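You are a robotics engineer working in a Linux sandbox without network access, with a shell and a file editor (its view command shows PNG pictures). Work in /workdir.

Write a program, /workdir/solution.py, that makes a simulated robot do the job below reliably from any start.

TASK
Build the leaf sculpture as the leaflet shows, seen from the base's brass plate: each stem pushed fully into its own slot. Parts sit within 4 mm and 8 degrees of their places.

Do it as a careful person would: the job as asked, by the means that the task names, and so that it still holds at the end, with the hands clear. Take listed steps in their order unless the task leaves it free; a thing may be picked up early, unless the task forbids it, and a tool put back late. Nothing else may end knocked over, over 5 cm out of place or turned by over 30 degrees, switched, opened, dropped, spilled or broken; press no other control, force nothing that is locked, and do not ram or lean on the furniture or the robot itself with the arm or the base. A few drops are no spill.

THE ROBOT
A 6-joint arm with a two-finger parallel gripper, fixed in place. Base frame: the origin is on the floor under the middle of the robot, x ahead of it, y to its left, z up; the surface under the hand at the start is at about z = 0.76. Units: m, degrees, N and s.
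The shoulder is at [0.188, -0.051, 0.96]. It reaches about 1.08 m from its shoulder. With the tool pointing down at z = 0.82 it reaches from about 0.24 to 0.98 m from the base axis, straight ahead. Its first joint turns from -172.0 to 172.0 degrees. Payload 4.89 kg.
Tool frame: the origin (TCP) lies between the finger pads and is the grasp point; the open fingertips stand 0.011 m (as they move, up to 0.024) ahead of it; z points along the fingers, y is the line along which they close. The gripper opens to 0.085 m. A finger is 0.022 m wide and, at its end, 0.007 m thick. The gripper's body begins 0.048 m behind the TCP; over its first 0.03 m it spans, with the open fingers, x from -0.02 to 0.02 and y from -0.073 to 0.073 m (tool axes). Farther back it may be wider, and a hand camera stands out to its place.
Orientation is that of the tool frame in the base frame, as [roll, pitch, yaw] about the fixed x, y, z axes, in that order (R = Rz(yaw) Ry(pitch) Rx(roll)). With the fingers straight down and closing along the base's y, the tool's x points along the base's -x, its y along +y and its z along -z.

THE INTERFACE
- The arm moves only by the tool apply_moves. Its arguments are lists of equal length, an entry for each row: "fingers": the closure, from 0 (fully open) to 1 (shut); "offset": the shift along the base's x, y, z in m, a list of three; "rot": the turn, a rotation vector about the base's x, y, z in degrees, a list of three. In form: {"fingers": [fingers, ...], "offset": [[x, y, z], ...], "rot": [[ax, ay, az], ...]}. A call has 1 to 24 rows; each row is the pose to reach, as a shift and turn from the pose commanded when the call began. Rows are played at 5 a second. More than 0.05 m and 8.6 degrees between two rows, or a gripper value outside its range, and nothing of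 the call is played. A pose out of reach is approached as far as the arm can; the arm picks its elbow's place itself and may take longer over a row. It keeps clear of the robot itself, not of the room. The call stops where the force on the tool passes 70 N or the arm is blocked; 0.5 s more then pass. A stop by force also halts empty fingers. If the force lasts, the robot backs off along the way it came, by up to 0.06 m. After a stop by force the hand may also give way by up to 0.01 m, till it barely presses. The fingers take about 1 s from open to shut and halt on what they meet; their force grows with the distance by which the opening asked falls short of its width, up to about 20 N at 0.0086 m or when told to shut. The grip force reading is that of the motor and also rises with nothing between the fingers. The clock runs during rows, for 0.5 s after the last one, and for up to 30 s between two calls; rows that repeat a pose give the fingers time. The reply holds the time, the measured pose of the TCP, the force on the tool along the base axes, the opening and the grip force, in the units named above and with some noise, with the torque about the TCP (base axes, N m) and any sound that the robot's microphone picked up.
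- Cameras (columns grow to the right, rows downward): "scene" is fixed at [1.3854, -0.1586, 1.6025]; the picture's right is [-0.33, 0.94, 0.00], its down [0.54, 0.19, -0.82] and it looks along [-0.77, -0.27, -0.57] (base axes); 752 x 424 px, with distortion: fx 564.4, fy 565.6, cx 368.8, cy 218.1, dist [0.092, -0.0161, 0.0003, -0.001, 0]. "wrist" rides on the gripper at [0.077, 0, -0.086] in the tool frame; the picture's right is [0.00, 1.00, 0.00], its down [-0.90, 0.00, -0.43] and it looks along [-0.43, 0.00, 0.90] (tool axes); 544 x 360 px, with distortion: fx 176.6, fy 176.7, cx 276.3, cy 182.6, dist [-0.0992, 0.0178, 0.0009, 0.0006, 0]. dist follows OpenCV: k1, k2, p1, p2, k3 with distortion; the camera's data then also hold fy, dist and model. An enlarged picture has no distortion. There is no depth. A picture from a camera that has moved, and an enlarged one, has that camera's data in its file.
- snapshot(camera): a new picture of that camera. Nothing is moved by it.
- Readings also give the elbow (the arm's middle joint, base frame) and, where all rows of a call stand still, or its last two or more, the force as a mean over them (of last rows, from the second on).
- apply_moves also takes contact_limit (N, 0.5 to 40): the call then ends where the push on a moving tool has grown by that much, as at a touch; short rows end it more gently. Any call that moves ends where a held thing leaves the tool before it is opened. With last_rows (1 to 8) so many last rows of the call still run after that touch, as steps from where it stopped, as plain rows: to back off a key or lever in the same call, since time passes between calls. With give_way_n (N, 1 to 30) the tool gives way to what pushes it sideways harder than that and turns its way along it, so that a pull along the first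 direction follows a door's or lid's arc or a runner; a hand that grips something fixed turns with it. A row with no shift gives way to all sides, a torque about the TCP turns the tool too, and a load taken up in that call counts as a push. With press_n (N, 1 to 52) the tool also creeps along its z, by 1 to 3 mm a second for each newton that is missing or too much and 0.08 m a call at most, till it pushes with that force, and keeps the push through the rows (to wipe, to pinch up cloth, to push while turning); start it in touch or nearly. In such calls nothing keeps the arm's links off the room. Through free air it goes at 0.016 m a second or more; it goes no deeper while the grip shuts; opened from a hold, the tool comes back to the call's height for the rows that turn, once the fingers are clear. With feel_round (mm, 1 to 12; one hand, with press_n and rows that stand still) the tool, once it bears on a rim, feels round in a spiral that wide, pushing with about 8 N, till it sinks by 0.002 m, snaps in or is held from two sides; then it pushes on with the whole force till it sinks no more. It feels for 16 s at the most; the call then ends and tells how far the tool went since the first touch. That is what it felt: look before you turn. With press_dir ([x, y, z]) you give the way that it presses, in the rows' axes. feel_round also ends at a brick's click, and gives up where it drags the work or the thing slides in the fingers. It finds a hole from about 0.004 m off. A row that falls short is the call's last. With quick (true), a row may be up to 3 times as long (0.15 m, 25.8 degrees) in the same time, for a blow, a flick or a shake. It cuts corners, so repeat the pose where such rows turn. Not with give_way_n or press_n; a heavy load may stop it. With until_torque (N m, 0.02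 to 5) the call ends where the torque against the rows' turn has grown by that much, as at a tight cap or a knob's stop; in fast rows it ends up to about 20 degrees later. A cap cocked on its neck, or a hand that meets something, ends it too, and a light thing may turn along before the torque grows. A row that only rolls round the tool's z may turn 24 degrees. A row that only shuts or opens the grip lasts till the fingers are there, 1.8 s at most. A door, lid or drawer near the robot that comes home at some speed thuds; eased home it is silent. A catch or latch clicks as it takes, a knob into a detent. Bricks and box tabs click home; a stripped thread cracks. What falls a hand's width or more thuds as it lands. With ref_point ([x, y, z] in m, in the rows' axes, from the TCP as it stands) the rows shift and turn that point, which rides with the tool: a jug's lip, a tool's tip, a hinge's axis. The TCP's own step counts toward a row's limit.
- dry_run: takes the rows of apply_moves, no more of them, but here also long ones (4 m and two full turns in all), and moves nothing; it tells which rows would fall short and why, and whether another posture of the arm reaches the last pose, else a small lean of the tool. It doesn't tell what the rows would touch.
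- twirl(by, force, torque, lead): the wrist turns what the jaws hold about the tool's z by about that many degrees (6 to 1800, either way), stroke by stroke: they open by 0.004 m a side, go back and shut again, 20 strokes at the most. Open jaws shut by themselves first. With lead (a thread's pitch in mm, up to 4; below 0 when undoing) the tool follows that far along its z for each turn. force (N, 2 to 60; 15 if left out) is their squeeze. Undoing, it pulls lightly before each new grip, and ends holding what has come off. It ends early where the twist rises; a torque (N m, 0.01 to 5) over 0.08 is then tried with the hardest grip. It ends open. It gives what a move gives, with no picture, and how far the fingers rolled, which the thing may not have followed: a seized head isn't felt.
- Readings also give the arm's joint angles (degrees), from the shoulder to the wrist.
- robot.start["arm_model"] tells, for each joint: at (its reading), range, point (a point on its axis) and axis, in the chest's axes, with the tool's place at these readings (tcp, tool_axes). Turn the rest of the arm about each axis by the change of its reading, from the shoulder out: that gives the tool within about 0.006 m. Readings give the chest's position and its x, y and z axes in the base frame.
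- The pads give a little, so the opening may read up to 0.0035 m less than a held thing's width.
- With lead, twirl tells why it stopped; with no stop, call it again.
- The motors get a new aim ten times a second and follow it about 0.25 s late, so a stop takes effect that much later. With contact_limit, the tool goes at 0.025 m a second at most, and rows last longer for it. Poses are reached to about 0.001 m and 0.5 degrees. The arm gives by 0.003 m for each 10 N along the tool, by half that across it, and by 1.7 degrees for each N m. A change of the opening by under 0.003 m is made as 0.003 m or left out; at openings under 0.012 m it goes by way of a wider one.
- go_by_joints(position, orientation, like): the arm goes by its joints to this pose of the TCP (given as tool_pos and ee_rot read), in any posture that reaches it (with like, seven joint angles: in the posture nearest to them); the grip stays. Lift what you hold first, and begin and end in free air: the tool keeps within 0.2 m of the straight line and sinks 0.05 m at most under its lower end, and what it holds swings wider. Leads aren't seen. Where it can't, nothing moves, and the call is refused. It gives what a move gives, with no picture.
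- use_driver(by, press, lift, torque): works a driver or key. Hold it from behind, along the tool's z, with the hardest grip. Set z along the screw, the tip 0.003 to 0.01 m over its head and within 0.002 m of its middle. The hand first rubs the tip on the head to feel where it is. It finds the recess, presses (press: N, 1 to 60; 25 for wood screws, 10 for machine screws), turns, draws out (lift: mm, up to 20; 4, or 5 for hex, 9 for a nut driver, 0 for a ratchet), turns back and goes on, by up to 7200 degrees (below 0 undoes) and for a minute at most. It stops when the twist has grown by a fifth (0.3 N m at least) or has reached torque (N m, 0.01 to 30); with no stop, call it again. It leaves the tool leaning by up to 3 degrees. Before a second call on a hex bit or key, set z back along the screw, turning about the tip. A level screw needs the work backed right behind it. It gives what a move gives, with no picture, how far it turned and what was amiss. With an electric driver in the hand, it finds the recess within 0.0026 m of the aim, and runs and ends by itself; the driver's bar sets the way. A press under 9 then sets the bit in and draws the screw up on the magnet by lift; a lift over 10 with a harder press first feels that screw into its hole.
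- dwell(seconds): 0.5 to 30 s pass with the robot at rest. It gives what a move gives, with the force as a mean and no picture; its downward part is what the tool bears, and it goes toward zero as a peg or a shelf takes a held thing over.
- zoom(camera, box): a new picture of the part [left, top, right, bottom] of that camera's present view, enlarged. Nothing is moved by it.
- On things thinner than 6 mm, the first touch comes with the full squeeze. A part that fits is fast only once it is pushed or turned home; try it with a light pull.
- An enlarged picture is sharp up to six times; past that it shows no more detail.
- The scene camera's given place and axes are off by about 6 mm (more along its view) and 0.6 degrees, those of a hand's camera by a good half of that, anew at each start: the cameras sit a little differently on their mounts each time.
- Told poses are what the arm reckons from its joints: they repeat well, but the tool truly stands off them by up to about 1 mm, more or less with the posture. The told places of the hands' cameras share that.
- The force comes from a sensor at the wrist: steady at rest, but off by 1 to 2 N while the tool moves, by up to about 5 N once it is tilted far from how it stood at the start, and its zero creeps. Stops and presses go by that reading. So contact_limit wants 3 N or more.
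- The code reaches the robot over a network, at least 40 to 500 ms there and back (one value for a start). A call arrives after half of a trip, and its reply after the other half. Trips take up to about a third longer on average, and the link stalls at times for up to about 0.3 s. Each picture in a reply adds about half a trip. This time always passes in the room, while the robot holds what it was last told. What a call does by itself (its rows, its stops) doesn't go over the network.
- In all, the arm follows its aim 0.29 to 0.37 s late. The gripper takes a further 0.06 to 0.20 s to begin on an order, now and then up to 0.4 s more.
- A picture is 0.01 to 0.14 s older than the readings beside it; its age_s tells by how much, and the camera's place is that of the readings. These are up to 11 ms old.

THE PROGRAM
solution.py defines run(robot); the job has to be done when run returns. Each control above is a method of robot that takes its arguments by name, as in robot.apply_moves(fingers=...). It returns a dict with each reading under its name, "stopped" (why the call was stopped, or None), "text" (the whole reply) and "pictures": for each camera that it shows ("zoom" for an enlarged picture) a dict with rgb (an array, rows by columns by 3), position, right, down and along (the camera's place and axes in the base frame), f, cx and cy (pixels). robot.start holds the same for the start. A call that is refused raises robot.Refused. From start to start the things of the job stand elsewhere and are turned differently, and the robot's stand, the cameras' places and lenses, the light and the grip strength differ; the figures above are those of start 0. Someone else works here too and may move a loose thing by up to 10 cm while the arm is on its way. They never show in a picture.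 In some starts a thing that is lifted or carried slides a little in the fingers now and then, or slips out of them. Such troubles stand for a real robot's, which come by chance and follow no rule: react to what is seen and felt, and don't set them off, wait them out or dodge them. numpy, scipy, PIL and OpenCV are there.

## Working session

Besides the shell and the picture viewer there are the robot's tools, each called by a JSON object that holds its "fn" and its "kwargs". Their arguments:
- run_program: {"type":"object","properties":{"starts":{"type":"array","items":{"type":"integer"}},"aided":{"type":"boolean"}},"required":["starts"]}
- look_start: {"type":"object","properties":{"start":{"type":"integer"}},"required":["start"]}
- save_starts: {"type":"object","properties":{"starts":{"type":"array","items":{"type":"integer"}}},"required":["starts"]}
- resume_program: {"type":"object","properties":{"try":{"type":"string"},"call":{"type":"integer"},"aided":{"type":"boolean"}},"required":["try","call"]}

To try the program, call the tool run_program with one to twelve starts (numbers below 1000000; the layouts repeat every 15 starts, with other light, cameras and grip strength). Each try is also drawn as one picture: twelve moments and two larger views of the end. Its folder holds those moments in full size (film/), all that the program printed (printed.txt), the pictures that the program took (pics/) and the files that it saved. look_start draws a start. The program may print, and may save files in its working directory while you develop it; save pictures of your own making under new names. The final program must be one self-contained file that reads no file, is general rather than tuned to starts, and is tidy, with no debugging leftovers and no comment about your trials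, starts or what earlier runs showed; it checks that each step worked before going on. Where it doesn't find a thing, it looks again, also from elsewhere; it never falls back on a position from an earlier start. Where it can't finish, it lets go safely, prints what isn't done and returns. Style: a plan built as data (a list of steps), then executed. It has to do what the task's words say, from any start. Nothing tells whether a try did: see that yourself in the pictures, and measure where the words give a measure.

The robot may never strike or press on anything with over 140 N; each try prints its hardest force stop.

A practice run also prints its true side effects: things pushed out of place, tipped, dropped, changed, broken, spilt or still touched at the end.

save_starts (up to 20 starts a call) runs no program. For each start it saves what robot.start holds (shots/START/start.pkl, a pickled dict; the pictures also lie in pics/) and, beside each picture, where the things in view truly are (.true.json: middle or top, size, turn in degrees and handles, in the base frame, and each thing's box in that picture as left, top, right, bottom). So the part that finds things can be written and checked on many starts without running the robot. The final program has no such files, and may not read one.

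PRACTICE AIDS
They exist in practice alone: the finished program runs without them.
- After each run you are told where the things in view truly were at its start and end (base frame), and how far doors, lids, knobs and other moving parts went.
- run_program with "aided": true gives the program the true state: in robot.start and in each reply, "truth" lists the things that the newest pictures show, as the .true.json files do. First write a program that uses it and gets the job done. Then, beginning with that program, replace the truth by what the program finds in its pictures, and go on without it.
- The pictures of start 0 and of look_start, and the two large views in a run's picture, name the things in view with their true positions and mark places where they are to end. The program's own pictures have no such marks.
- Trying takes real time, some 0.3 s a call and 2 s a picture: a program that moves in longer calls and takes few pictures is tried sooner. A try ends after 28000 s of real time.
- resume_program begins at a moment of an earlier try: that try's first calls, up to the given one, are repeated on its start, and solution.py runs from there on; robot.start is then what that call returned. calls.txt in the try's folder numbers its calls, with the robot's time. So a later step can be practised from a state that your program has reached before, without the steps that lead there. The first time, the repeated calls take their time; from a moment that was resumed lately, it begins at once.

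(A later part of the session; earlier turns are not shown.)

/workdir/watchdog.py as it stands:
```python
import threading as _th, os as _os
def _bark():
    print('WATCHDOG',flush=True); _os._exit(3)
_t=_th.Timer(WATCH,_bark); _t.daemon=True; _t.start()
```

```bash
sub(p,"[Place(seat(board, hole) @ pose(rotation=turn(UP, half)), board, hole) for half in (0, 180)]","[Place(pose(board.holes[hole] - TENON * UP, turn(UP, half)), board) for half in (0, 180)]")
between(p,'    def __init__(self, space','    def puts(','''    def __init__(self, space, clutter, stem, avoid):
        """With points to avoid, the stem is only to be moved aside from them."""
        self.space, self.clutter, self.stem, self.avoid = space, clutter, stem, avoid
        self.base, self.block = space.boards
        self.slot = hole_places(self.base, stem.slot)

    def takes(self):
        grasps = (g for g in grasps_for(self.stem, self.stem.pose) if g.key[:3] not in self.stem.failed)
        return list(filter(None, (self.space.fitted(self.stem.pose, grasp) for grasp in grasps)))

''')
sub(p,'''                  if self.space.stem_clear(self.stem, place.pose)]
''','''                  if self.space.stem_clear(self.stem, place.pose)
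                  and np.all(np.linalg.norm(self.avoid - place.pose[:3, 3], axis=1) > 0.12)]
''')
sub(p,"def spots(self, rolls, avoid=None):","def spots(self, rolls):")
sub(p,'''        if avoid is not None:
            taken[space.index(avoid)] = True
''','''        taken[space.index(self.avoid)] = True
''')
between(p,'    def next_move(','def lies_on(','''    def next_move(self, grasps, may_seat):
        """The best first move with one of these grasps, and the cost of the whole way."""
        ways = [self.best(grasps, [(place, 0) for place in self.slot if may_seat])]
        if grasps and ways[0][0] > MOVE_COST + 1:
            level = abs(grasps[0].tool[0, 2]) < abs(grasps[0].tool[1, 2]) or is_upright(self.stem.pose)
            spots = self.spots((0, 180) if level else (0, 180, 90, 270))
            spots = [place for place in spots if any(self.puts(g, place) for g in grasps[:25])]
            holes = list(self.onward(self.holes(), self.slot, 12))
            ways.append(self.best(grasps, ((p, c + MOVE_COST) for p, c in self.onward(spots, self.slot, 12))))
            ways.append(self.best(grasps, [(p, c + MOVE_COST + 0.5) for p, c in holes]))
            if not any(move for _, move in ways):
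                further = self.onward(spots, [place for place, _ in holes[:6]], 12)
                ways.append(self.best(grasps, ((p, c + 2 * MOVE_COST + 2) for p, c in further)))
                ways.append(self.best(grasps, [(p, 20) for p in spots if len(self.avoid)]))
        return min(ways, key=lambda way: way[0])


''')
s=open(p).read()
s=s.rstrip('\n')+'''


def best_move(table, stem, held=None, may_seat=True, avoid=np.zeros((0, 3))):
    """The cost and the next move for a stem, with the widest margin that is worth its while."""
    best = np.inf, None
    for level, margin in enumerate(MARGINS):
        if best[0] > 1.5 * level + 0.5:
            planner = Planner(table.space(margin, stem), table.clutter, stem, avoid)
            may_seat = may_seat and planner.space.stem_clear(stem, planner.slot[0].pose)
            cost, move = planner.next_move([held] if held else planner.takes(), may_seat)
            best = min(best, (cost + 1.5 * level, move), key=lambda way: way[0])
    return best


def choose_move(table, wanted):
    """A move that brings one of the wanted stems nearer to its slot, if need be by clearing the way; or None."""
    loose = [stem for stem in table.known() if not stem.is_home()]
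    free = [stem for stem in loose if not any(lies_on(other, stem) for other in loose if other is not stem)]
    ways = [(np.inf, None)]
    for stem in (stem for stem in wanted if stem in free):
        ways.append(best_move(table, stem))
        if ways[-1][0] < 3 * MOVE_COST:
            break
    move = min(ways, key=lambda way: way[0])[1]
    if move:
        return move
    in_the_way = []
    for stem, other in itertools.product((stem for stem in wanted if stem in loose), free):
        avoid = np.vstack([stem.beads, seat(table.base, stem.slot)[:3, 3]])
        gap = cKDTree(avoid[:, :2]).query(other.beads[:, :2])[0].min()
        if other is not stem and gap < (0.1 if is_upright(other.pose) else 0.028):
            in_the_way.append((gap - lies_on(other, stem), other, avoid))
    for _, other, avoid in sorted(in_the_way, key=lambda entry: entry[0]):
        move = best_move(table, other, may_seat=False, avoid=avoid)[1]
        if move:
            return move
    return next(filter(None, (best_move(table, stem)[1] for stem in wanted if stem in loose and stem not in free)), None)


'''
open(p,'w').write(s)
E
cat > src/k_table.py <<'E'
# ---------------------------------------------------------------------------
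# What is known of the things on the table, and the looking that keeps it true
# ---------------------------------------------------------------------------

class Table:
    EYE_HEIGHT, SAFE_HEIGHT, STEREO_STEP = 1.16, 1.08, pose(0.04 * EY)

    def __init__(self, robot, arm):
        self.arm, self.eyes, self.clutter = arm, Eyes(robot, arm), None
        self.boards = self.base, self.block = sculpture_base(), packing_block()
        self.stems = [Stem(size, colour, self.boards) for size in LENGTHS for colour in COLOURS]
        self.in_hand = None

    def known(self, *but):
        """The stems that lie or stand at known places."""
        return [stem for stem in self.stems if stem.pose is not None and stem not in (self.in_hand, *but)]

    def space(self, margin, *but):
        return Space(self.arm.kinematics, self.clutter, self.boards, self.known(*but), margin)

    def travel(self, goal, opening):
        """Take the hand, and what it holds, to this pose over all that is in the way."""
        arm, load = self.arm, np.zeros((0, 3))
        if self.in_hand:
            load = apply(inverse(arm.pose), self.in_hand.beads)
        else:
            arm.set_opening(opening)
        for margin in MARGINS:
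            route = self.space(margin).route(arm, arm.pose, goal, round(max(opening, arm.opening), 3), load)
            if route:
                return self.carry(route)
        raise Blocked("there is no way for the hand")

    def carry(self, stations, pace=1.0):
        """As Arm.through, with the pose of a held stem kept up to date."""
        before = self.arm.pose
        try:
            self.arm.through(stations, pace)
        finally:
            if self.in_hand:
                self.in_hand.pose = self.arm.pose @ inverse(before) @ self.in_hand.pose

    def rise(self):
        here = self.arm.pose
        top = self.arm.kinematics.nearby(shifted(here, max(self.SAFE_HEIGHT - here[2, 3], 0) * UP))
        self.carry([here if top is None else top])

    def directions(self):
        """The level ways from the base to the block, and across that away from the robot."""
        along = unit((self.block.pose - self.base.pose)[:3, 3] * [1, 1, 0])
        across = np.cross(UP, along)
        return along, across * np.sign(across @ (self.block.pose[:3, 3] - self.arm.kinematics.origin))

    def tour(self, line):
        """Take the hand's camera along the front and then the back of a line of places; tells which at each."""
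        away = self.directions()[1]
        self.rise()
        for side, offset, lean, row in ((-1, -0.17, 0.3, line), (1, 0.11, 0.0, line[::-1])):
            rotation = axes(-UP + lean * away, side * away)
            for place in row:
                eye = np.array([*(place + offset * away)[:2], self.EYE_HEIGHT + 0.1 * bool(self.in_hand)])
                tool = pose(eye - rotation @ self.eyes.mount[:3, 3], rotation)
                tool = self.arm.kinematics.nearby(tool, (0, 12, -12, 24, -24), self.STEREO_STEP)
                if tool is not None:
                    self.carry([tool])
                    yield side < 0

    def spot_boards(self):
        """Find the boards roughly: with the scene camera, and failing that with the hand's from all round."""
        arm, origin = self.arm, self.arm.kinematics.origin
        self.rise()
        first, chart, views = arm.pose, Chart(origin, 1.0, 0.0015), []
        for swing in (0, 25, 50, 75, 50, 25, 0, -25, -50, -75):
            if views:
                tool = arm.kinematics.nearby(pose(origin, turn(UP, swing)) @ shifted(first, -origin))
                if tool is not None:
                    arm.through([tool])
                views.append(self.eyes.wide(self.eyes.wrist))
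            views[:1] = [self.eyes.wide(self.eyes.scene)]
            matches = [board.match(dark_spots(views, chart, board.top)) for board in self.boards]
            if all(count > 4.2 for count, _ in matches):
                self.base.pose, self.block.pose = (at for _, at in matches)
                return views[0]
        raise Blocked("the base or the packing block is nowhere to be seen")

    def survey(self):
        """Look over the whole work area and find everything afresh."""
        eyes, first = self.eyes, self.clutter is None
        self.arm.set_opening(self.arm.FULL_OPENING)
        whole = self.spot_boards() if first else None
        along, away = self.directions()
        ends = self.base.pose[:3, 3] - 0.13 * along, self.block.pose[:3, 3] + 0.2 * along
        views, pairs = [], []
        for k, front in enumerate(self.tour(np.linspace(*ends, 5) + (not first) * 0.02 * (along + away))):
            views.append(eyes.wide(eyes.wrist))
            if front or k % 2 == 0:
                self.arm.through([self.arm.pose @ self.STEREO_STEP])
                pairs.append((views[-1], eyes.wide(eyes.wrist)))
            if k == 0:
                close = eyes.close(eyes.scene, disc(self.block.pose[:3, 3] + 0.04 * away, 0.29), 0.0008, 6)
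        if first:
            self.learn_cameras(views, [whole, close])
        else:
            self.refind_boards(views)
        views.append(close)
        area = np.vstack([self.base.corners(0.1 if first else 0.2), self.block.corners(0.27 if first else 0.33)])
        find_stems(self.stems, views, area)
        self.clutter = Clutter(views + [whole] * first, [DepthMap(*pair) for pair in pairs], self.boards,
                               self.known(), np.vstack([self.base.corners(0.28), self.block.corners(0.35)]))

    def learn_cameras(self, wrist_views, scene_views):
        """Learn the table's colour in each camera, the cameras' errors and the boards' true poses."""
        for views in (wrist_views, scene_views[1:]):
            pixels = np.vstack([view.rgb[view.clear > 0][::11] for view in views])
            views[0].camera.table_colour = np.median(pixels, axis=0).astype(np.float32)
        for board in self.boards:
            count, board.pose = board.match(dark_spots(wrist_views, Chart(board.pose[:3, 3], 0.3, 0.001), board.top))
            if count < 4.2:
                raise Blocked("the base or the packing block is not where it seemed to be")
        calibrate(self.eyes.wrist, self.boards, wrist_views, 0.025, free=True)
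        calibrate(self.eyes.scene, self.boards, scene_views, 0.06, free=False)

    def register(self, board, views, play=0.001):
        """Correct a board's pose, and with it the stems that stand in it; tells whether it is there."""
        standing = {stem: stem.hole_in(board) for stem in self.known() if stem.hole_in(board) is not None}
        board.filled, last, told = set(standing.values()), board.pose, [view.told for view in views]
        reaches = (0.004, 0.002, 0.0015, 0.001)
        if play > 0.001:
            board.pose, reaches = self.sought(board, views), (0.008, *reaches)
        there = register(board, views, reaches, play) > 0.3
        if not there:
            board.pose = last
            for view, view.told in zip(views, told):
                pass
        for stem in standing:
            stem.pose = board.pose @ inverse(last) @ stem.pose
        return there

    def sought(self, board, views):
        if board is self.base:
            return board.trace(views)
        at = board.match(dark_spots(views, Chart(board.pose[:3, 3], 0.3, 0.001), board.top))[1]
        if at is None:
            return board.pose
        quarters = [slid(at, (0, 0, k * np.pi / 2)) for k in range(4)]
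        return max(quarters, key=lambda quarter: quarter[:3, 0] @ board.pose[:3, 0])

    def refind_boards(self, views):
        for board in self.boards:
            if not self.register(board, views):
                self.register(board, views, play=0.01)

    def search(self, middle, wanted=()):
        """Look round a place from above; find the boards, the wanted stems and those nearby afresh."""
        if not self.in_hand:
            self.arm.set_opening(self.arm.FULL_OPENING)
        middle, views = np.array([*middle[:2], TABLE]), []
        area, along = disc(middle, 0.22), self.directions()[0]
        for _ in self.tour([middle - 0.1 * along, middle + 0.1 * along]):
            views.append(self.eyes.close(self.eyes.wrist, area, 0.0009))
        views.append(self.eyes.close(self.eyes.scene, area, 0.0008))
        self.refind_boards(views)
        near = [stem for stem in self.known(*wanted) if np.linalg.norm((stem.beads - middle)[:, :2], axis=1).min() < 0.07]
        if near or wanted:
            find_stems([*wanted, *near], views, area, self.known(*wanted, *near))

    def glance(self, points, detail=0.0005):
        """Both cameras' views of these points and what is close round them."""
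        points = (np.asarray(points)[::3, None] + box(*[(-0.012, 0.012)] * 3)).reshape(-1, 3)
        return [self.eyes.close(camera, points, detail, 2) for camera in (self.eyes.wrist, self.eyes.scene)]

    def confirm(self, stem):
        """Refine the pose of a stem that the hand is near; tells whether it is there."""
        return stem.fit_from([stem.pose], self.glance(stem.beads), spread=(0.002, 0.002, 0.002, 0.03, 0.03, 0.2))


def disc(middle, radius):
    """Points just over the table, round a place."""
    points = box(*[np.linspace(-radius, radius, 13)] * 2, (0,))
    return points[np.linalg.norm(points, axis=1) < 1.02 * radius] + [*middle[:2], TABLE + 0.01]


E
cat > src/l_work.py <<'E'
# ---------------------------------------------------------------------------
# Taking stems and putting them down
# ---------------------------------------------------------------------------

class Dropped(Blocked):
    """The stem has left the fingers."""


class Builder:
    TOUCH, RIM_PUSH, HOME_PUSH = 4.0, 5.0, 12.0

    def __init__(self, robot):
        self.arm = Arm(robot)
        self.table = Table(robot, self.arm)
        self.stems = {stem.name: stem for stem in self.table.stems}
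        self.grasp, self.opening = None, None

    def back_off(self):
        """Draw the open fingers away along their length."""
        self.arm.through([self.arm.pose @ pose(-STAND_OFF * UP)], pace=0.25)

    def take(self, move):
        """Grip and lift a stem; tells whether it lay as planned, so that this was tried."""
        arm, table, stem, grasp = self.arm, self.table, move.stem, move.grasp
        planned, self.opening = stem.pose, grasp.opening(move.margin)
        table.travel(planned @ grasp.tool @ pose(-STAND_OFF * UP), self.opening)
        if not table.confirm(stem):
            table.search(stem.beads.mean(0), [stem])
            return False
        if stem.shift_from(planned) > 0.005:
            return False
        tool = stem.pose @ grasp.tool
        if grasp.grounded:
            near, far = shifted(tool, 0.003 * UP), shifted(tool, -0.0025 * UP)
        else:
            near, far = tool @ pose(-0.004 * UP), tool
        arm.through([near @ pose((0.004 - STAND_OFF) * UP)], pace=0.25)
        if arm.feel(near, far, self.TOUCH):
            if np.linalg.norm((arm.pose - tool)[:3, 3]) > 0.004:
                self.back_off()
                raise Blocked("the fingers met something on their way")
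            arm.through([shifted(arm.pose, 0.0005 * UP)])
        arm.grip(0.0)
        if abs(arm.opening - grasp.width) > 0.003:
            arm.grip(self.opening)
            self.back_off()
            raise Blocked("the fingers did not close on the stem")
        table.in_hand, self.grasp = stem, replace(grasp, tool=inverse(stem.pose) @ arm.pose)
        table.carry([shifted(arm.pose, LIFT * UP)], pace=0.25)
        self.see_held(table.glance(stem.beads))
        return True

    def check_grip(self):
        if self.table.in_hand and self.arm.opening < 0.0015:
            raise Dropped("the stem slipped out of the fingers")

    def see_held(self, views):
        """Find how the stem sits in the fingers; tells whether the views show it."""
        self.check_grip()
        stem, tool = self.table.in_hand, self.arm.pose
        pads = pose(fingertip(0.006) * UP - 0.005 * UP)
        slides = [pose()] + [pads @ pose(rotation=turn(EY, angle)) @ inverse(pads) for angle in (7, -7, 15, -15, 25, -25)]
        guesses = [tool @ slide @ inverse(self.grasp.tool) @ pose(along * UP)
                   for along in (0, 0.007, -0.007, 0.014, -0.014) for slide in slides]
        seen = stem.fit_from(guesses, views, spread=(0.002, 0.002, 0.003, 0.05, 0.05, 0.2),
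                             pivot=(self.grasp.tool @ pads)[2, 3])
        self.grasp = replace(self.grasp, tool=inverse(stem.pose) @ tool)
        return seen

    def aim(self, place):
        """Look at the held stem and at its hole together."""
        table, stem = self.table, self.table.in_hand
        stem.pose = self.arm.pose @ inverse(self.grasp.tool)
        mouth = apply(place.pose, box((-0.05, 0, 0.05), (-0.02, 0, 0.02), (TENON,) * 3))
        views = table.glance(np.vstack([stem.beads, mouth]), 0.0004)
        self.check_grip()
        if not table.register(place.board, views):
            table.search(place.pose[:3, 3])
            raise Blocked("the hole is not where it was")
        if not self.see_held(views):
            raise Blocked("the stem can't be made out in the fingers")

    def insert(self, place):
        """Push the held stem fully into a hole."""
        arm, table, stem = self.arm, self.table, self.table.in_hand

        def over(height, aside=(0, 0)):
            return place.pose @ pose([*aside, TENON + height]) @ self.grasp.tool

        def depth():
            return TENON - (inverse(place.pose) @ arm.pose @ inverse(self.grasp.tool))[2, 3]

        table.travel(over(0.025), self.grasp.width)
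        self.aim(place)
        for aside in ((0, 0), (0, 0), (0, 0.0015), (0, -0.0015), (0.0015, 0), (-0.0015, 0)):
            if not table.space(MARGINS[-1]).hand_clear(over(-TENON), self.grasp.width):
                raise Blocked("held so, the stem can't be put into its hole")
            table.carry([over(0.006)], pace=0.25)
            self.aim(place)
            table.carry([over(0.004, aside)], pace=0.25)
            touched = arm.feel(over(0.003, aside), over(-0.003, aside), self.RIM_PUSH)
            self.check_grip()
            if not touched or depth() > 0.003:
                arm.feel(over(0.003 - TENON, aside), over(-0.006 - TENON, aside), self.HOME_PUSH)
                self.aim(place)
                if stem.shift_from(place.pose) < 0.006 and depth() > TENON - 0.0018:
                    return
            table.carry([shifted(arm.pose, (max(depth(), 0) + 0.008) * UP)], pace=0.25)
        raise Blocked("the stem would not go into its hole")

    def lay(self, place):
        """Lower the held stem onto the table."""
        tool = place.pose @ self.grasp.tool
        tool = shifted(tool, max(self.table.space(MARGINS[-1]).sunk(tool, self.opening), 0) * UP)
        self.table.travel(shifted(tool, 0.025 * UP), self.grasp.width)
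        self.arm.feel(shifted(tool, 0.004 * UP), shifted(tool, -0.002 * UP), self.TOUCH)
        self.check_grip()
        self.arm.through([shifted(self.arm.pose, 0.0007 * UP)])

    def put(self, move):
        """Put the held stem in its place and let go of it."""
        table, stem = self.table, move.stem
        self.opening = self.grasp.opening(move.margin)
        (self.insert if move.place.board else self.lay)(move.place)
        self.arm.grip(self.opening)
        table.in_hand, stem.pose, stem.failed = None, move.place.pose, set()
        self.back_off()
        if not table.confirm(stem):
            table.search(stem.beads.mean(0), [stem])

    def put_somewhere(self, move):
        """Finish a move; where that fails, put the stem wherever it is best taken up again."""
        for attempt in range(4):
            try:
                return self.put(move)
            except Blocked as trouble:
                self.check_grip()
                if not self.table.in_hand:
                    raise
                print(f"{move.stem.name} stem: {trouble}")
                again = attempt == 0 and move.place.board is self.table.base
                move = best_move(self.table, move.stem, self.grasp, again, move.place.pose[None, :3, 3])[1] or move
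        raise Blocked("there is no place to put the stem")

    def carry_out(self, move):
        table, stem = self.table, move.stem
        try:
            if self.take(move):
                self.put_somewhere(move)
        except Blocked as trouble:
            print(f"{stem.name} stem: {trouble}")
            if table.in_hand and self.arm.opening > 0.0015:
                raise
            if not table.in_hand:
                stem.failed.add(move.grasp.key[:3])
            table.in_hand = None
            table.search(stem.beads.mean(0), [stem])

    def seat(self, names):
        """Seat these stems, and again any of the earlier ones that has come out."""
        table, fruitless = self.table, 0
        self.due += [self.stems[name] for name in names]
        wanted = self.due
        for _ in range(30):
            wanted = [stem for stem in wanted + [s for s in self.due if s not in wanted] if not stem.is_home()]
            if not wanted:
                return
            move = choose_move(table, wanted)
            if move:
                wanted.sort(key=lambda stem: stem is not move.stem)
                self.carry_out(move)
            elif fruitless < 3:
                fruitless += 1
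                for stem in table.stems:
                    stem.failed = set()
                table.survey()
            else:
                break
        raise Blocked("no way was found to seat the rest")

    def inspect(self):
        """Look the sculpture over from both sides, and mend what is amiss."""
        table = self.table
        for _ in range(3):
            table.search(table.base.pose[:3, 3], table.stems)
            if all(stem.is_home() for stem in table.stems):
                return
            self.seat([])

    def let_go_safely(self):
        """Set down what is held where the hand is, and draw the hand clear."""
        if self.table.in_hand:
            low = shifted(self.arm.pose, (TABLE - self.table.in_hand.beads[:, 2].min()) * UP)
            self.arm.feel(low, low, self.TOUCH)
            self.arm.grip(self.opening)
            self.table.in_hand = None
            self.back_off()
        self.table.rise()


E
cat > src/m_run.py <<'E'
# ---------------------------------------------------------------------------
# The plan
# ---------------------------------------------------------------------------

# The leaflet's design, from left to right as seen from the brass plate
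SLOTS = ["short gold", "tall black", "medium green", "tall gold", "short black",
         "tall green", "medium gold", "short green", "medium black"]

PLAN = [
    (Builder.survey,),
    (Builder.seat, ["short gold", "short black", "short green"]),
    (Builder.seat, ["medium green", "medium gold", "medium black"]),
    (Builder.seat, ["tall black", "tall gold", "tall green"]),
    (Builder.inspect,),
]


def run(robot):
    builder = Builder(robot)
    for slot, name in enumerate(SLOTS):
        builder.stems[name].slot = slot
    for steps in (PLAN, [(Builder.let_go_safely,)]):
        try:
            for step, *arguments in steps:
                step(builder, *arguments)
        except (Blocked, robot.Refused) as trouble:
            print(f"Stopped: {trouble}")
    undone = [name for name in SLOTS if not builder.stems[name].is_home()]
    print(f"Not in their slots: the {', '.join(undone)} stems." if undone else "The sculpture is built.")
E
python3 - <<'E'
p='/workdir/src/l_work.py'; s=open(p).read()
s=s.replace('''        self.grasp, self.opening = None, None
''','''        self.grasp, self.opening, self.due = None, None, []

    def survey(self):
        self.table.survey()
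''')
open(p,'w').write(s)
E
cat > hooks.py <<'E'

# ---- dev hooks ----
import time as _time, pickle as _pickle, resource as _res, traceback as _tb
_T={}; _R={}; _log=open('log.txt','w',buffering=1); _n=[0]
def L(*a): print('%4d %6.1f'%(_R.get('calls',0),_R.get('clock',0)),*a,file=_log)
def _r(v,k=1e3,d=1): return np.round(np.asarray(v,float)*k,d).tolist()
class _Robot:
    def __init__(s,r):
        s.r=r; s.start=r.start; s.Refused=r.Refused; s.keep(r.start); _R['calls']=0
    def keep(s,x):
        _R['calls']=_R.get('calls',0)+1
        if 'clock' in x: _R['clock']=x['clock']
        for t in x.get('truth') or []: _T[t['name']]=dict(t,call=_R['calls'])
        return x
    def zoom(s,**k): return s.keep(s.r.zoom(**k))
    def apply_moves(s,**k):
        x=s.keep(s.r.apply_moves(**k))
        if x['stopped']: L('   stop',x['stopped'][:75],'F',x['ft_force'],'w',x['grip_width'])
        for l in x['text'].split('\n'):
            if 'sound' in l or 'thud' in l or 'click' in l: L('   ',l)
        return x
def _err(s):
    t=_T.get(s.name+' leaf stem')
    if s.pose is None: return 'NONE'
    if not t: return ''
    return 'err%s tilt %.0f/%s%s'%(_r(apply(s.pose,UP*s.length/2)-t['centre']),np.degrees(np.arccos(s.pose[2,2])),t['tilt'],' OLD' if t['call']<_R['calls']-6 else '')
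def _berr(b):
    t=next((t for n,t in _T.items() if abs(t['size'][0]-b.size[0])<.002 and abs(t['size'][1]-b.size[1])<.002),None)
    return '' if not t else 'err%s yaw %.1f/%s'%(_r(b.pose[:2,3]-t['centre'][:2]),bearing(b.pose[:3,0]),t['yaw'])
def _pic(tag,views,things):
    ims=[]
    for v in views:
        im=v.rgb.copy(); im[v.clear==0]//=2
        for th in things:
            for p in v.project(apply(th.pose,th.outline(v)[0]))[0]: cv2.circle(im,tuple(np.round(np.clip(p,-1e4,1e4)*16).astype(int).tolist()),14,(255,0,255),-1,cv2.LINE_AA,4)
        ims.append(im)
    H=max(i.shape[0] for i in ims)
    cv2.imwrite('d%04d_%s.jpg'%(_R['calls'],tag),np.hstack([np.pad(i,((0,H-i.shape[0]),(0,4),(0,0))) for i in ims])[:,:,::-1])
def _wrap(owner,name,after=None,before=None):
    f=owner[name] if isinstance(owner,dict) else getattr(owner,name)
    def g(*a,**k):
        c=before(*a,**k) if before else None; t=_time.process_time(); x=f(*a,**k); _R['dt']=_time.process_time()-t
        if after: after(x,c,*a,**k)
        return x
    if isinstance(owner,dict): owner[name]=g
    else: setattr(owner,name,g)
def _all(t):
    L('base',_berr(t.base),'block',_berr(t.block),'cpu %.0f'%_R['dt'],'rss',_res.getrusage(0).ru_maxrss//1024)
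    for s in t.stems: L('     ',s.name,'q%.2f'%getattr(s,'quality',0),_err(s),'HOME'*s.is_home())
def _state(t,tag):
    d=dict(K=t.arm.kinematics,clutter=t.clutter,boards=t.boards,stems=t.stems,reading={k:v for k,v in t.arm.reading.items() if k!='pictures'},cams=[(c.error,c.table_colour) for c in (t.eyes.wrist,t.eyes.scene)])
    d['clutter']=dict(t.clutter.__dict__,chart=t.clutter.chart.__dict__); d['K']=d['K'].__dict__; d['boards']=[b.pose for b in t.boards]; d['stems']=[(s.name,s.pose,s.failed) for s in t.stems]
    _pickle.dump(d,open('s%04d_%s.pkl'%(_R['calls'],tag),'wb'))
_wrap(Table,'survey',lambda x,c,t:(_all(t),_state(t,'survey')),lambda t:L('SURVEY'))
_wrap(Table,'search',lambda x,c,t,*a:_all(t),lambda t,m,*a:L('SEARCH',_r(m,1,3)))
_wrap(Board,'match',lambda x,c,b,*a:L('   match %.1f'%x[0]))
def _mv(m,c,t,w):
    if not m: L('NO MOVE',[s.name for s in w]); _state(t,'nomove'); return
    L('MOVE',m.stem.name,m.grasp.key,'G'*int(m.grasp.grounded),'m',m.margin,'->','lay' if not m.place.board else 'SLOT' if m.place.board is t.base else 'hole',_r(m.place.pose[:3,3],1,3),'cpu %.1f'%_R['dt'])
_wrap(globals(),'choose_move',_mv)
def _fit(x,c,s,guesses,views,**k): _R['q'].append(x)
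_wrap(Stem,'fit',lambda x,c,*a,**k:_R.setdefault('q',[]).append(x))
def _ff(x,c,s,g,views,**k):
    d=inverse(g[0])@s.pose; q=_R['q']
    L('   fit',s.name,'held' if 'pivot' in k else 'rest',x,'q%.2f n%d'%(max(q),len(q)),'views',_r([s.support([v]) for v in views],1,2),'foot',_r(d[:3,3]),'rot',_r(Rotation.from_matrix(d[:3,:3]).as_rotvec(degrees=True),1),_err(s))
    _pic('held' if 'pivot' in k else 'rest',views,[s]+[b for b in s.boards if 'pivot' in k])
_wrap(Stem,'fit_from',_ff,lambda *a,**k:_R.update(q=[]))
_wrap(globals(),'register',lambda x,c,b,views,*a:L('   reg %.2f'%x,'moved',_r((b.pose-c[0])[:2,3]),'views',[_r((v.told-t)[:3,3]) for v,t in zip(views[:2],c[1])],_berr(b)),lambda b,views,*a:(b.pose,[v.told for v in views]))
_wrap(Arm,'feel',lambda x,c,a,near,far,lim:L('   feel',x,'short of far',_r((a.pose-far)[:3,3]),'low z',_r(apply(a.pose,hand_points(round(max(a.opening,0),3))[0])[:,2].min()-TABLE),'F',a.reading['ft_force']))
_wrap(Arm,'grip',lambda x,c,a,o:L('   grip',o,'->',a.opening,a.reading['grip_force']))
_print=print
def print(*a,**k):
    if 'file' in k: return _print(*a,**k)
    L('PRINT',*a); _print(*a,**k)
PLAN[:]=[(getattr(Builder,p[0].__name__),*p[1:]) for p in PLAN]
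_run=run
def run(robot):
    try: _run(_Robot(robot))
    except BaseException:
        L(_tb.format_exc()); raise
    finally: L('END cpu %.0f'%_time.process_time(),'rss',_res.getrusage(0).ru_maxrss//1024)
E
cat > mk.sh <<'E'
#!/bin/bash
cd /workdir
if [ "$1" = final ]; then cat src/[a-y]*.py > solution.py
else (echo "WATCH=${1:-3000}"; echo 'import os; os.environ.update(OMP_NUM_THREADS="1",OPENBLAS_NUM_THREADS="1")'; cat watchdog.py src/[a-y]*.py; echo 'cv2.setNumThreads(1)'; cat hooks.py $2) > solution.py; fi
python3 -m py_compile solution.py && python3 -m pyflakes solution.py 2>/dev/null | head
E
chmod +x mk.sh; ./mk.sh
cat > t_plan2.py <<'E'
exec(open('t_plan.py').read().split("if __name__")[0])
def table_of(i):
    K,c,B,st=world(i); t=Table.__new__(Table); t.arm=Arm.__new__(Arm); t.arm.kinematics=K; t.clutter=c; t.boards=t.base,t.block=B; t.in_hand=None
    t.stems=[Stem(s.size,s.colour,B,s.pose) for s in st]
    for s in t.stems: s.slot=SLOTS.index(s.name)
    return t
if __name__=='__main__':
  for i in map(int,sys.argv[1:]):
    t=table_of(i); t0=time.time(); out=[]; here=t.arm.kinematics.nearby(pose([.4,-.5,1.08],axes(-UP,EY))); n=0
    def go(goal,o,load=np.zeros((0,3))):
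        global here
        for k,m in enumerate(MARGINS):
            r=t.space(m).route(t.arm,here,goal,o,load)
            if r: break
        here=goal
        if not r: out.append('**NOROUTE**')
        elif k: out.append('r%d'%k)
    for _,names in PLAN[1:4]:
        w=[s for s in t.stems if s.name in names]
        for it in range(12):
            w=[s for s in w if not s.is_home()]
            if not w: break
            mv=choose_move(t,w)
            if mv is None:
                out.append(f'**STUCK {[s.name for s in w]}**')
                for s in w: s.pose=seat(t.base,s.slot)
                break
            s=mv.stem; w.sort(key=lambda x:x is not s); g=mv.grasp.key; n+=1
            kind='lay' if mv.place.board is None else 'SLOT' if mv.place.board is t.base else 'hole'
            out.append(f"{s.size[0]}{s.colour[:2]}:{kind}:{g[0][:2]}{g[3]}{'f' if g[4]<0 else ''}m{MARGINS.index(mv.margin)}")
            o=mv.grasp.opening(mv.margin); T=s.pose@mv.grasp.tool; go(T@pose(-STAND_OFF*UP),o); t.in_hand=s; here=shifted(T,LIFT*UP)
            T=mv.place.pose@mv.grasp.tool; go(shifted(T,(.041 if mv.place.board else .028)*UP),mv.grasp.width,apply(inverse(mv.grasp.tool),stem_beads(s.length)[0])); t.in_hand=None; here=T@pose(-STAND_OFF*UP)
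            s.pose=mv.place.pose
        out.append('|')
    print(i,n,' '.join(out),'%.0fs'%(time.time()-t0),flush=True)
E
export OMP_NUM_THREADS=1 OPENBLAS_NUM_THREADS=1; (timeout 550 python3 t_plan2.py 0 1 2 3 4 5 6 7 45 49 > v/plan_a.txt 2>&1 & timeout 550 python3 t_plan2.py 8 9 10 11 12 13 14 50 56 > v/plan_b.txt 2>&1; wait); cat v/plan_a.txt v/plan_b.txt
```

```text
0 15 sgr:SLOT:sh45fm1 sbl:lay:fl0m0 sbl:SLOT:sh45m0 tbl:lay:sh0m0 sgo:lay:sh-35m0 sgo:SLOT:sh45m0 | mgo:lay:sh0m0 mgo:SLOT:sh45m0 mgr:SLOT:sh45m0 mbl:SLOT:sh35fm0 | tgr:lay:sh0m0 tgr:SLOT:sh55m0 tbl:SLOT:sh45m0 tgo:lay:fl0fm0 tgo:SLOT:le45m0 | 50s
1 16 sgo:SLOT:sh45fm0 sgr:lay:sh-35fm0 sgr:SLOT:sh45m0 sbl:lay:fl0m0 sbl:SLOT:sh45m0 | mgo:lay:sh-20m0 mgo:SLOT:sh45m0 mgr:SLOT:sh35fm1 mbl:lay:sh0m0 mbl:SLOT:sh45m0 | tgo:lay:sh0m0 tgo:SLOT:sh45m0 tgr:lay:sh-20m0 tgr:SLOT:sh45m0 tbl:lay:co0m0 tbl:SLOT:sh55m0 | 41s
2 14 sgo:lay:co0m0 sgo:SLOT:sh45m0 sbl:lay:fl0fm0 sbl:SLOT:sh45m0 mbl:lay:sh0m0 sgr:lay:sh-35m0 sgr:SLOT:sh45m0 | mgo:lay:sh0m0 mgo:SLOT:sh45m0 mbl:SLOT:sh45m0 mgr:lay:fl0m0 mgr:SLOT:sh55m0 | tgr:SLOT:sh45m0 tbl:SLOT:sh45fm0 | 34s
3 14 sgo:SLOT:sh45fm0 sgr:lay:co0m0 sgr:SLOT:sh45m0 sbl:lay:fl0m0 sbl:SLOT:sh45m0 | mgo:SLOT:sh45m0 mgr:lay:sh0m0 mgr:SLOT:sh45fm0 mbl:hole:sh45m0 mbl:SLOT:sh45m0 | tgo:SLOT:sh35fm1 tbl:SLOT:sh35fm0 tgr:lay:sh0m2 tgr:SLOT:sh25fm0 | 27s
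4 16 sbl:lay:co0m0 sbl:SLOT:sh55m0 sgr:lay:co0m0 sgr:SLOT:sh45fm0 sgo:lay:ed-25m0 sgo:SLOT:sh45m0 | mgo:SLOT:sh45m0 mgr:lay:sh-20m0 mgr:SLOT:sh45m0 mbl:lay:fl0m2 mbl:hole:sh45m0 mbl:SLOT:sh45m0 | tgo:SLOT:sh35fm0 tgr:SLOT:sh45fm0 tbl:lay:sh0m0 tbl:SLOT:sh45m0 | 53s
5 12 sgo:SLOT:le45m0 sgr:lay:fl0m0 sgr:SLOT:sh45m0 **STUCK ['short black']** | mgo:SLOT:sh35m0 mgr:lay:sh0m0 mgr:SLOT:sh45m0 mbl:SLOT:sh45m0 | tgo:lay:sh0m0 tgo:SLOT:sh45m0 tgr:lay:sh-20m0 tgr:SLOT:sh45m0 tbl:SLOT:sh55m0 | 33s
6 14 sgo:lay:sh-35m0 sgo:SLOT:sh45m0 sbl:SLOT:sh45m2 sgr:lay:fl0m0 sgr:SLOT:sh45m0 | mgo:SLOT:sh45m0 mgr:lay:sh-20m0 mgr:SLOT:sh45m0 mbl:lay:sh0m0 mbl:SLOT:sh45m0 | tgo:SLOT:sh45m1 tgr:lay:sh0m0 tgr:SLOT:sh45m0 tbl:SLOT:sh45m1 | 30s
7 14 sgo:lay:co0m0 sgo:SLOT:sh45fm0 sbl:lay:co-25m0 sbl:SLOT:sh45m0 sgr:lay:fl0m0 sgr:SLOT:sh45m0 | mgo:SLOT:sh35m1 mbl:SLOT:sh45m0 tgr:lay:sh-20m0 **STUCK ['medium green']** | tgo:lay:sh-35m0 tgo:SLOT:sh45m0 tgr:SLOT:sh45m0 tbl:lay:sh0m0 tbl:SLOT:sh55m0 | 34s
45 15 sgr:SLOT:sh55m2 sbl:SLOT:sh45m2 tbl:lay:sh0m0 sgo:lay:sh-35m0 sgo:SLOT:sh45m0 | mgo:lay:sh0m1 mgo:SLOT:sh55m1 mgr:SLOT:sh45m0 mbl:lay:sh45m0 mbl:SLOT:sh55m0 | tgr:lay:sh0m0 tgr:SLOT:sh45m0 tbl:SLOT:sh35m0 tgo:lay:fl0fm1 tgo:SLOT:le45m0 | 51s
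49 16 sgr:lay:co0m0 sgr:SLOT:sh45fm0 sbl:lay:co0m0 sbl:SLOT:sh55m0 sgo:lay:ed-25m0 sgo:SLOT:sh45m0 | mgo:SLOT:sh45m0 mgr:lay:sh-20m0 mgr:SLOT:sh45m0 mbl:lay:fl0m2 mbl:hole:sh45m0 mbl:SLOT:sh45m0 | tgo:SLOT:sh45m1 tgr:SLOT:sh45fm0 tbl:lay:sh0m0 tbl:SLOT:sh45m0 | 49s
8 15 sgr:lay:co0fm0 sgr:SLOT:sh45fm0 sbl:SLOT:sh45fm0 mgr:lay:sh0m0 sgo:lay:sh-35m0 sgo:SLOT:sh45m0 | mgo:hole:sh35m0 mgo:SLOT:sh45m0 mgr:SLOT:sh45m0 mbl:lay:sh-35m2 mbl:hole:sh45m0 mbl:SLOT:sh45m0 | tgo:SLOT:sh45m0 tgr:SLOT:sh25fm2 tbl:SLOT:sh45m0 | 43s
9 14 sgo:lay:co-25m0 sgo:SLOT:sh45m0 sbl:SLOT:le45m0 sgr:lay:fl0m0 sgr:SLOT:sh45m0 | mgo:lay:sh0m0 mgo:SLOT:sh45m0 mgr:SLOT:sh25fm0 mbl:SLOT:sh45m0 | tgo:lay:sh-20m0 tgo:SLOT:sh55m0 tgr:lay:sh-20m0 tgr:SLOT:sh45m0 tbl:SLOT:sh25fm0 | 32s
10 16 sbl:lay:co-25m1 sbl:SLOT:sh45m0 mbl:lay:fl0fm0 sgr:lay:co0m1 r1 sgr:SLOT:sh45m0 tgr:lay:sh45m0 sgo:lay:fl0fm1 sgo:SLOT:sh45fm0 | mgo:SLOT:sh35m0 mgr:SLOT:sh45m0 mbl:SLOT:sh45m0 | tgo:SLOT:sh45m0 tgr:lay:sh0m0 tgr:SLOT:sh45m0 tbl:lay:sh0m0 tbl:SLOT:sh45m0 | 47s
11 16 sbl:lay:co0m0 sbl:SLOT:sh45m0 mbl:lay:sh25m0 sgo:lay:fl0m0 sgo:SLOT:sh45m0 sgr:lay:fl0m0 sgr:SLOT:sh45m0 | mgo:lay:sh25m0 mgo:SLOT:sh45m0 mbl:SLOT:sh55m0 tbl:lay:sh45m0 mgr:SLOT:sh35m0 | tgo:SLOT:sh45m0 tgr:lay:sh0m0 tgr:SLOT:sh45fm0 tbl:SLOT:sh45m0 | 37s
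12 15 sgr:lay:co-25m0 sgr:SLOT:sh45m0 sbl:lay:fl0m0 sbl:SLOT:sh45m0 sgo:lay:fl0m0 sgo:SLOT:sh45m0 | mgo:lay:sh-20m0 mgo:SLOT:sh45m0 mgr:SLOT:sh45m1 mbl:SLOT:sh0fm0 | tbl:SLOT:sh25fm0 **NOROUTE** tgr:lay:fl0m0 r1 tgr:SLOT:sh45m0 tgo:lay:fl0m0 tgo:SLOT:sh55m0 | 41s
13 16 sgo:lay:sh-35m0 sgo:SLOT:sh45m0 sbl:SLOT:sh45m0 sgr:lay:fl0m0 sgr:SLOT:sh55m0 | mgo:lay:sh-20m0 mgo:SLOT:sh45m0 mgr:lay:co25m0 mgr:SLOT:sh45m0 mbl:hole:sh25fm0 mbl:SLOT:sh45m0 | tgo:lay:sh0m0 tgo:SLOT:sh45m0 tgr:lay:sh-20m0 tgr:SLOT:sh45m0 tbl:SLOT:sh45m0 | 46s
14 15 sgr:lay:sh-35m0 sgr:SLOT:sh45m0 sbl:lay:fl0m0 sbl:SLOT:sh45m0 tgr:lay:sh35m0 sgo:SLOT:sh45fm0 | mgo:SLOT:sh45m0 mgr:SLOT:le25m0 mbl:lay:sh0m0 mbl:SLOT:sh55m0 | tgo:lay:sh-20fm0 tgo:SLOT:sh55m0 tgr:SLOT:sh0fm0 tbl:lay:sh-20m0 tbl:SLOT:sh45fm0 | 39s
50 13 sgo:SLOT:le45m0 sgr:lay:fl0fm0 sgr:SLOT:sh45m0 **STUCK ['short black']** | mgo:lay:sh35m0 mgo:SLOT:sh55m0 mbl:SLOT:sh65m0 mgr:lay:fl0fm0 mgr:SLOT:sh45m0 | tgo:lay:sh0m0 tgo:SLOT:sh45m0 tgr:lay:sh-20m0 tgr:SLOT:sh45m0 tbl:SLOT:sh55m0 | 33s
56 16 sbl:lay:co0m0 sbl:SLOT:sh45m0 mbl:lay:sh25m0 sgo:lay:fl0m0 sgo:SLOT:sh45m0 sgr:lay:fl0m0 sgr:SLOT:sh45m0 | mgo:SLOT:sh45m1 mbl:SLOT:sh55m0 tbl:lay:sh45m0 mgr:SLOT:sh35m0 | tgo:SLOT:sh45m0 tbl:hole:sh45m0 tbl:SLOT:sh45m0 tgr:lay:sh0m2 tgr:SLOT:sh45m2 | 65s
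```

```bash
cd /workdir && ./mk.sh 1500
```

```text
(no output)
```

{"fn": "run_program", "kwargs": {"starts": [61,69,73], "aided": true}}

```text
start 61: the program did not end by itself; ended at 1099 s after 775 calls; force stops 0; side effects: leaf short green is still touched; picture: runs/017_start61/film.png
truly, at the start (base frame, m): sculpture base middle [0.207, -0.492, 0.776], turned -27.0 degrees; short gold leaf stem middle [0.567, -0.396, 0.787], turned -175.0 degrees; short green leaf stem middle [0.678, -0.634, 0.765], turned -10.0 degrees; short black leaf stem middle [0.534, -0.597, 0.773], turned -81.0 degrees; medium gold leaf stem middle [0.828, -0.496, 0.77], turned -139.0 degrees; medium green leaf stem middle [0.737, -0.372, 0.765], turned -127.0 degrees; medium black leaf stem middle [0.835, -0.485, 0.765], turned 88.0 degrees; tall gold leaf stem middle [0.534, -0.61, 0.765], turned 35.0 degrees; tall green leaf stem middle [0.805, -0.63, 0.767], turned 68.0 degrees; tall black leaf stem middle [0.58, -0.49, 0.787], turned -129.0 degrees; sculpture leaflet middle [0.278, -0.739, 0.893], turned -178.0 degrees
truly, at the end (base frame, m): sculpture base middle [0.207, -0.492, 0.776], turned -27.0 degrees; short gold leaf stem middle [0.059, -0.429, 0.826], turned -26.0 degrees; short green leaf stem middle [0.32, -0.535, 0.866], turned -33.0 degrees; short black leaf stem middle [0.534, -0.597, 0.773], turned -82.0 degrees; medium gold leaf stem middle [0.828, -0.496, 0.77], turned -139.0 degrees; medium green leaf stem middle [0.737, -0.372, 0.765], turned -127.0 degrees; medium black leaf stem middle [0.835, -0.485, 0.765], turned 88.0 degrees; tall gold leaf stem middle [0.534, -0.61, 0.765], turned 35.0 degrees; tall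 green leaf stem middle [0.805, -0.63, 0.767], turned 68.0 degrees; tall black leaf stem middle [0.58, -0.491, 0.787], turned -129.0 degrees; sculpture leaflet middle [0.278, -0.739, 0.893], turned -178.0 degrees; leaf packing block middle [0.635, -0.482, 0.772], turned -180.0 degrees; remote power key middle [0.618, -0.654, 0.784], slid to -0.0 (shut 0.0, open 0.002); remote channel key middle [0.637, -0.687, 0.784], slid to -0.0 (shut 0.0, open 0.002); television remote middle [0.628, -0.722, 0.772], turned 92.0 degrees; remote mute key middle [0.637, -0.711, 0.784], slid to -0.0 (shut 0.0, open 0.002)
truly, parts that move: remote power key slides from 0 (shut) to 2 (open) mm: -0 at the start, -0 to -0 on the way, -0 at the end; remote louder key slides from 0 (shut) to 2 (open) mm: -0 at the start, -0 to -0 on the way, -0 at the end; remote channel key slides from 0 (shut) to 2 (open) mm: -0 at the start, -0 to -0 on the way, -0 at the end; remote quieter key slides from 0 (shut) to 2 (open) mm: -0 at the start, -0 to -0 on the way, -0 at the end; remote mute key slides from 0 (shut) to 2 (open) mm: -0 at the start, -0 to -0 on the way, -0 at the end; spray trigger turns from 0 (shut) to 20 (open) degrees: -0 at the start, -0 to -0 on the way, -0 at the end; right table drawer slides from 0 (shut) to 330 (open) mm: 0 at the start, 0 to 0 on the way, 0 at the end; left table drawer slides from 0 (shut) to 330 (open) mm: 0 at the start, 0 to 0 on the way, 0 at the end
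short green stem: the stem can't be made out in the fingers
short green stem: the stem can't be made out in the fingers
short green stem: the stem can't be made out in the fingers
short green stem: the stem can't be made out in the fingers
short green stem: the stem can't be made out in the fingers
short green stem: the stem can't be made out in the fingers
short green stem: the stem can't be made out in the fingers
short green stem: the stem can't be made out in the fingers
short green stem: the stem can't be made out in the fingers
short green stem: the stem can't be made out in the fingers
short green stem: the stem can't be made out in the fingers
short green stem: the stem can't be made out in the fingers
short green stem: the stem can't be made out in the fingers
short green stem: the stem can't be made out in the fingers
short green stem: the stem can't be made out in the fingers
short green stem: the stem can't be made out in the fingers
short green stem: the stem can't be made out in the fingers
short green stem: the stem can't be made out in the fingers
short green stem: the stem can't be made out in the fingers
short green stem: the stem can't be made out in the fingers
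short green stem: the stem can't be made out in the fingers
short green stem: the stem can't be made out in the fingers
short green stem: the stem can't be made out in the fingers
short green stem: the stem can't be made out in the fingers
short green stem: the stem can't be made out in the fingers
short green stem: the stem can't be made out in the fingers
short green stem: the stem can't be made out in the fingers
short green stem: the stem can't be made out in the fingers
short green stem: the stem can't be made out in the fingers
short green stem: the stem can't be made out in the fingers
short green stem: the stem can't be made out in the fingers
short green stem: the stem can't be made out in the fingers
short green stem: the stem can't be made out in the fingers
short green stem: the stem can't be made out in the fingers
short green stem: the stem can't be made out in the fingers
WATCHDOG

start 69: the program crashed; ended at 649 s after 583 calls; force stops 0; side effects: none; picture: runs/017_start69/film.png
truly, at the start (base frame, m): sculpture base middle [0.172, -0.524, 0.776], turned -163.0 degrees; short gold leaf stem middle [0.664, -0.692, 0.771], turned -163.0 degrees; short green leaf stem middle [0.764, -0.461, 0.765], turned 24.0 degrees; short black leaf stem middle [0.808, -0.512, 0.775], turned 108.0 degrees; medium gold leaf stem middle [0.554, -0.41, 0.765], turned 92.0 degrees; medium green leaf stem middle [0.562, -0.57, 0.787], turned 54.0 degrees; medium black leaf stem middle [0.7, -0.532, 0.84], turned 180.0 degrees; tall gold leaf stem middle [0.746, -0.653, 0.765], turned 105.0 degrees; tall green leaf stem middle [0.853, -0.59, 0.765], turned -103.0 degrees; tall black leaf stem middle [0.527, -0.634, 0.765], turned -169.0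 degrees; leaf packing block middle [0.635, -0.532, 0.772], turned -180.0 degrees
truly, at the end (base frame, m): sculpture base middle [0.172, -0.524, 0.776], turned -163.0 degrees; short gold leaf stem middle [0.321, -0.464, 0.826], turned -163.0 degrees; short green leaf stem middle [0.172, -0.616, 0.765], turned -14.0 degrees; short black leaf stem middle [0.168, -0.512, 0.826], turned 17.0 degrees; medium gold leaf stem middle [0.554, -0.41, 0.765], turned 92.0 degrees; medium green leaf stem middle [0.562, -0.57, 0.787], turned 54.0 degrees; medium black leaf stem middle [0.7, -0.532, 0.84], turned -180.0 degrees; tall gold leaf stem middle [0.746, -0.653, 0.765], turned 105.0 degrees; tall green leaf stem middle [0.853, -0.59, 0.765], turned -103.0 degrees; tall black leaf stem middle [0.527, -0.634, 0.765], turned -169.0 degrees; teaspoon middle [-0.09, -0.74, 0.767], turned 80.0 degrees; mug middle [-0.21, -0.75, 0.807], turned 150.0 degrees; sculpture leaflet middle [0.251, -0.768, 0.893], turned 178.0 degrees; right table drawer middle [-0.05, -0.56, 0.65], slid to 0.0 (shut 0.0, open 0.33); mug middle [-0.37, -0.75, 0.807], turned -160.0 degrees
truly, parts that move: remote power key slides from 0 (shut) to 2 (open) mm: -0 at the start, -0 to -0 on the way, -0 at the end; remote louder key slides from 0 (shut) to 2 (open) mm: -0 at the start, -0 to -0 on the way, -0 at the end; remote channel key slides from 0 (shut) to 2 (open) mm: -0 at the start, -0 to -0 on the way, -0 at the end; remote quieter key slides from 0 (shut) to 2 (open) mm: -0 at the start, -0 to -0 on the way, -0 at the end; remote mute key slides from 0 (shut) to 2 (open) mm: -0 at the start, -0 to -0 on the way, -0 at the end; spray trigger turns from 0 (shut) to 20 (open) degrees: -0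 at the start, -0 to -0 on the way, -0 at the end; right table drawer slides from 0 (shut) to 330 (open) mm: 0 at the start, 0 to 0 on the way, 0 at the end; left table drawer slides from 0 (shut) to 330 (open) mm: 0 at the start, 0 to 0 on the way, 0 at the end
short black stem: the stem would not go into its hole
short black stem: the stem would not go into its hole
short green stem: the stem would not go into its hole
short green stem: the stem would not go into its hole
Traceback (most recent call last):
  File "solution.py", line 2036, in run
    try: _run(_Robot(robot))
         ~~~~^^^^^^^^^^^^^^^
  File "solution.py", line 1953, in run
    step(builder, *arguments)
    ~~~~^^^^^^^^^^^^^^^^^^^^^
  File "solution.py", line 1899, in seat
    self.carry_out(move)
    ~~~~~~~~~~~~~~^^^^^^
  File "solution.py", line 1877, in carry_out
    self.put_somewhere(move)
    ~~~~~~~~~~~~~~~~~~^^^^^^
  File "solution.py", line 1863, in put_somewhere
    return self.put(move)
           ~~~~~~~~^^^^^^
  File "solution.py", line 1857, in put
    table.search(stem.beads.mean(0), [stem])
    ~~~~~~~~~~~~^^^^^^^^^^^^^^^^^^^^^^^^^^^^
  File "solution.py", line 2001, in g
    if after: after(x,c,*a,**k)
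              ~~~~~^^^^^^^^^^^^
  File "solution.py", line 2013, in <lambda>
    _wrap(Table,'search',lambda x,c,t,*a:_all(t),lambda t,m,*a:L('SEARCH',_r(m,1,3)))
                                         ~~~~^^^
  File "solution.py", line 2007, in _all
    for s in t.stems: L('     ',s.name,'q%.2f'%getattr(s,'quality',0),_err(s),'HOME'*s.is_home())
                                                                              ~~~~~~^~~~~~~~~~~~
TypeError: can't multiply sequence by non-int of type 'numpy.bool'

start 73: the program did not end by itself; ended at 1201 s after 709 calls; force stops 0; side effects: leaf short gold is still touched; picture: runs/017_start73/film.png
truly, at the start (base frame, m): sculpture base middle [0.183, -0.474, 0.776], turned 147.0 degrees; short gold leaf stem middle [0.729, -0.415, 0.765], turned 56.0 degrees; short green leaf stem middle [0.609, -0.361, 0.765], turned -94.0 degrees; short black leaf stem middle [0.52, -0.417, 0.818], turned -180.0 degrees; medium gold leaf stem middle [0.589, -0.611, 0.778], turned 47.0 degrees; medium green leaf stem middle [0.697, -0.574, 0.765], turned 151.0 degrees; medium black leaf stem middle [0.765, -0.394, 0.765], turned -146.0 degrees; tall gold leaf stem middle [0.778, -0.538, 0.774], turned -37.0 degrees; tall green leaf stem middle [0.763, -0.671, 0.768], turned 46.0 degrees; tall black leaf stem middle [0.566, -0.405, 0.787], turned -130.0 degrees
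truly, at the end (base frame, m): sculpture base middle [0.183, -0.474, 0.776], turned 147.0 degrees; short gold leaf stem middle [0.379, -0.475, 0.796], turned -120.0 degrees; short green leaf stem middle [0.609, -0.361, 0.765], turned -94.0 degrees; short black leaf stem middle [0.52, -0.417, 0.818], turned -180.0 degrees; medium gold leaf stem middle [0.589, -0.611, 0.778], turned 47.0 degrees; medium green leaf stem middle [0.697, -0.574, 0.765], turned 151.0 degrees; medium black leaf stem middle [0.765, -0.394, 0.765], turned -146.0 degrees; tall gold leaf stem middle [0.778, -0.538, 0.774], turned -37.0 degrees; tall green leaf stem middle [0.763, -0.671, 0.768], turned 46.0 degrees; tall black leaf stem middle [0.566, -0.405, 0.787], turned -130.0 degrees; leaf packing block middle [0.585, -0.482, 0.772], turned -180.0 degrees; remote power key middle [0.57, -0.651, 0.784], slid to -0.0 (shut 0.0, open 0.002); left table drawer middle [0.6, -0.51, 0.65], slid to 0.0 (shut 0.0, open 0.33); remote louder key middle [0.568, -0.685, 0.784], slid to -0.0 (shut 0.0, open 0.002); remote channel key middle [0.588, -0.684, 0.784], slid to -0.0 (shut 0.0, open 0.002); remote quieter key middle [0.569, -0.709, 0.784], slid to -0.0 (shut 0.0, open 0.002)
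truly, parts that move: remote power key slides from 0 (shut) to 2 (open) mm: -0 at the start, -0 to -0 on the way, -0 at the end; remote louder key slides from 0 (shut) to 2 (open) mm: -0 at the start, -0 to -0 on the way, -0 at the end; remote channel key slides from 0 (shut) to 2 (open) mm: -0 at the start, -0 to -0 on the way, -0 at the end; remote quieter key slides from 0 (shut) to 2 (open) mm: -0 at the start, -0 to -0 on the way, -0 at the end; remote mute key slides from 0 (shut) to 2 (open) mm: -0 at the start, -0 to -0 on the way, -0 at the end; spray trigger turns from 0 (shut) to 20 (open) degrees: -0 at the start, -0 to -0 on the way, -0 at the end; left table drawer slides from 0 (shut) to 330 (open) mm: 0 at the start, 0 to 0 on the way, 0 at the end; right table drawer slides from 0 (shut) to 330 (open) mm: 0 at the start, 0 to 0 on the way, 0 at the end
short gold stem: held so, the stem can't be put into its hole
short gold stem: held so, the stem can't be put into its hole
short gold stem: the stem can't be made out in the fingers
short gold stem: the stem can't be made out in the fingers
short gold stem: held so, the stem can't be put into its hole
short gold stem: held so, the stem can't be put into its hole
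short gold stem: held so, the stem can't be put into its hole
short gold stem: the stem can't be made out in the fingers
short gold stem: the stem can't be made out in the fingers
short gold stem: the stem can't be made out in the fingers
short gold stem: the stem can't be made out in the fingers
short gold stem: held so, the stem can't be put into its hole
short gold stem: held so, the stem can't be put into its hole
short gold stem: the stem can't be made out in the fingers
short gold stem: the stem can't be made out in the fingers
short gold stem: the stem can't be made out in the fingers
short gold stem: the stem can't be made out in the fingers
short gold stem: held so, the stem can't be put into its hole
short gold stem: held so, the stem can't be put into its hole
short gold stem: held so, the stem can't be put into its hole
short gold stem: the stem can't be made out in the fingers
short gold stem: the stem can't be made out in the fingers
short gold stem: held so, the stem can't be put into its hole
short gold stem: held so, the stem can't be put into its hole
short gold stem: the stem can't be made out in the fingers
short gold stem: the stem can't be made out in the fingers
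short gold stem: the stem can't be made out in the fingers
short gold stem: the stem can't be made out in the fingers
short gold stem: held so, the stem can't be put into its hole
short gold stem: held so, the stem can't be put into its hole
short gold stem: held so, the stem can't be put into its hole
short gold stem: held so, the stem can't be put into its hole
short gold stem: held so, the stem can't be put into its hole
WATCHDOG
```

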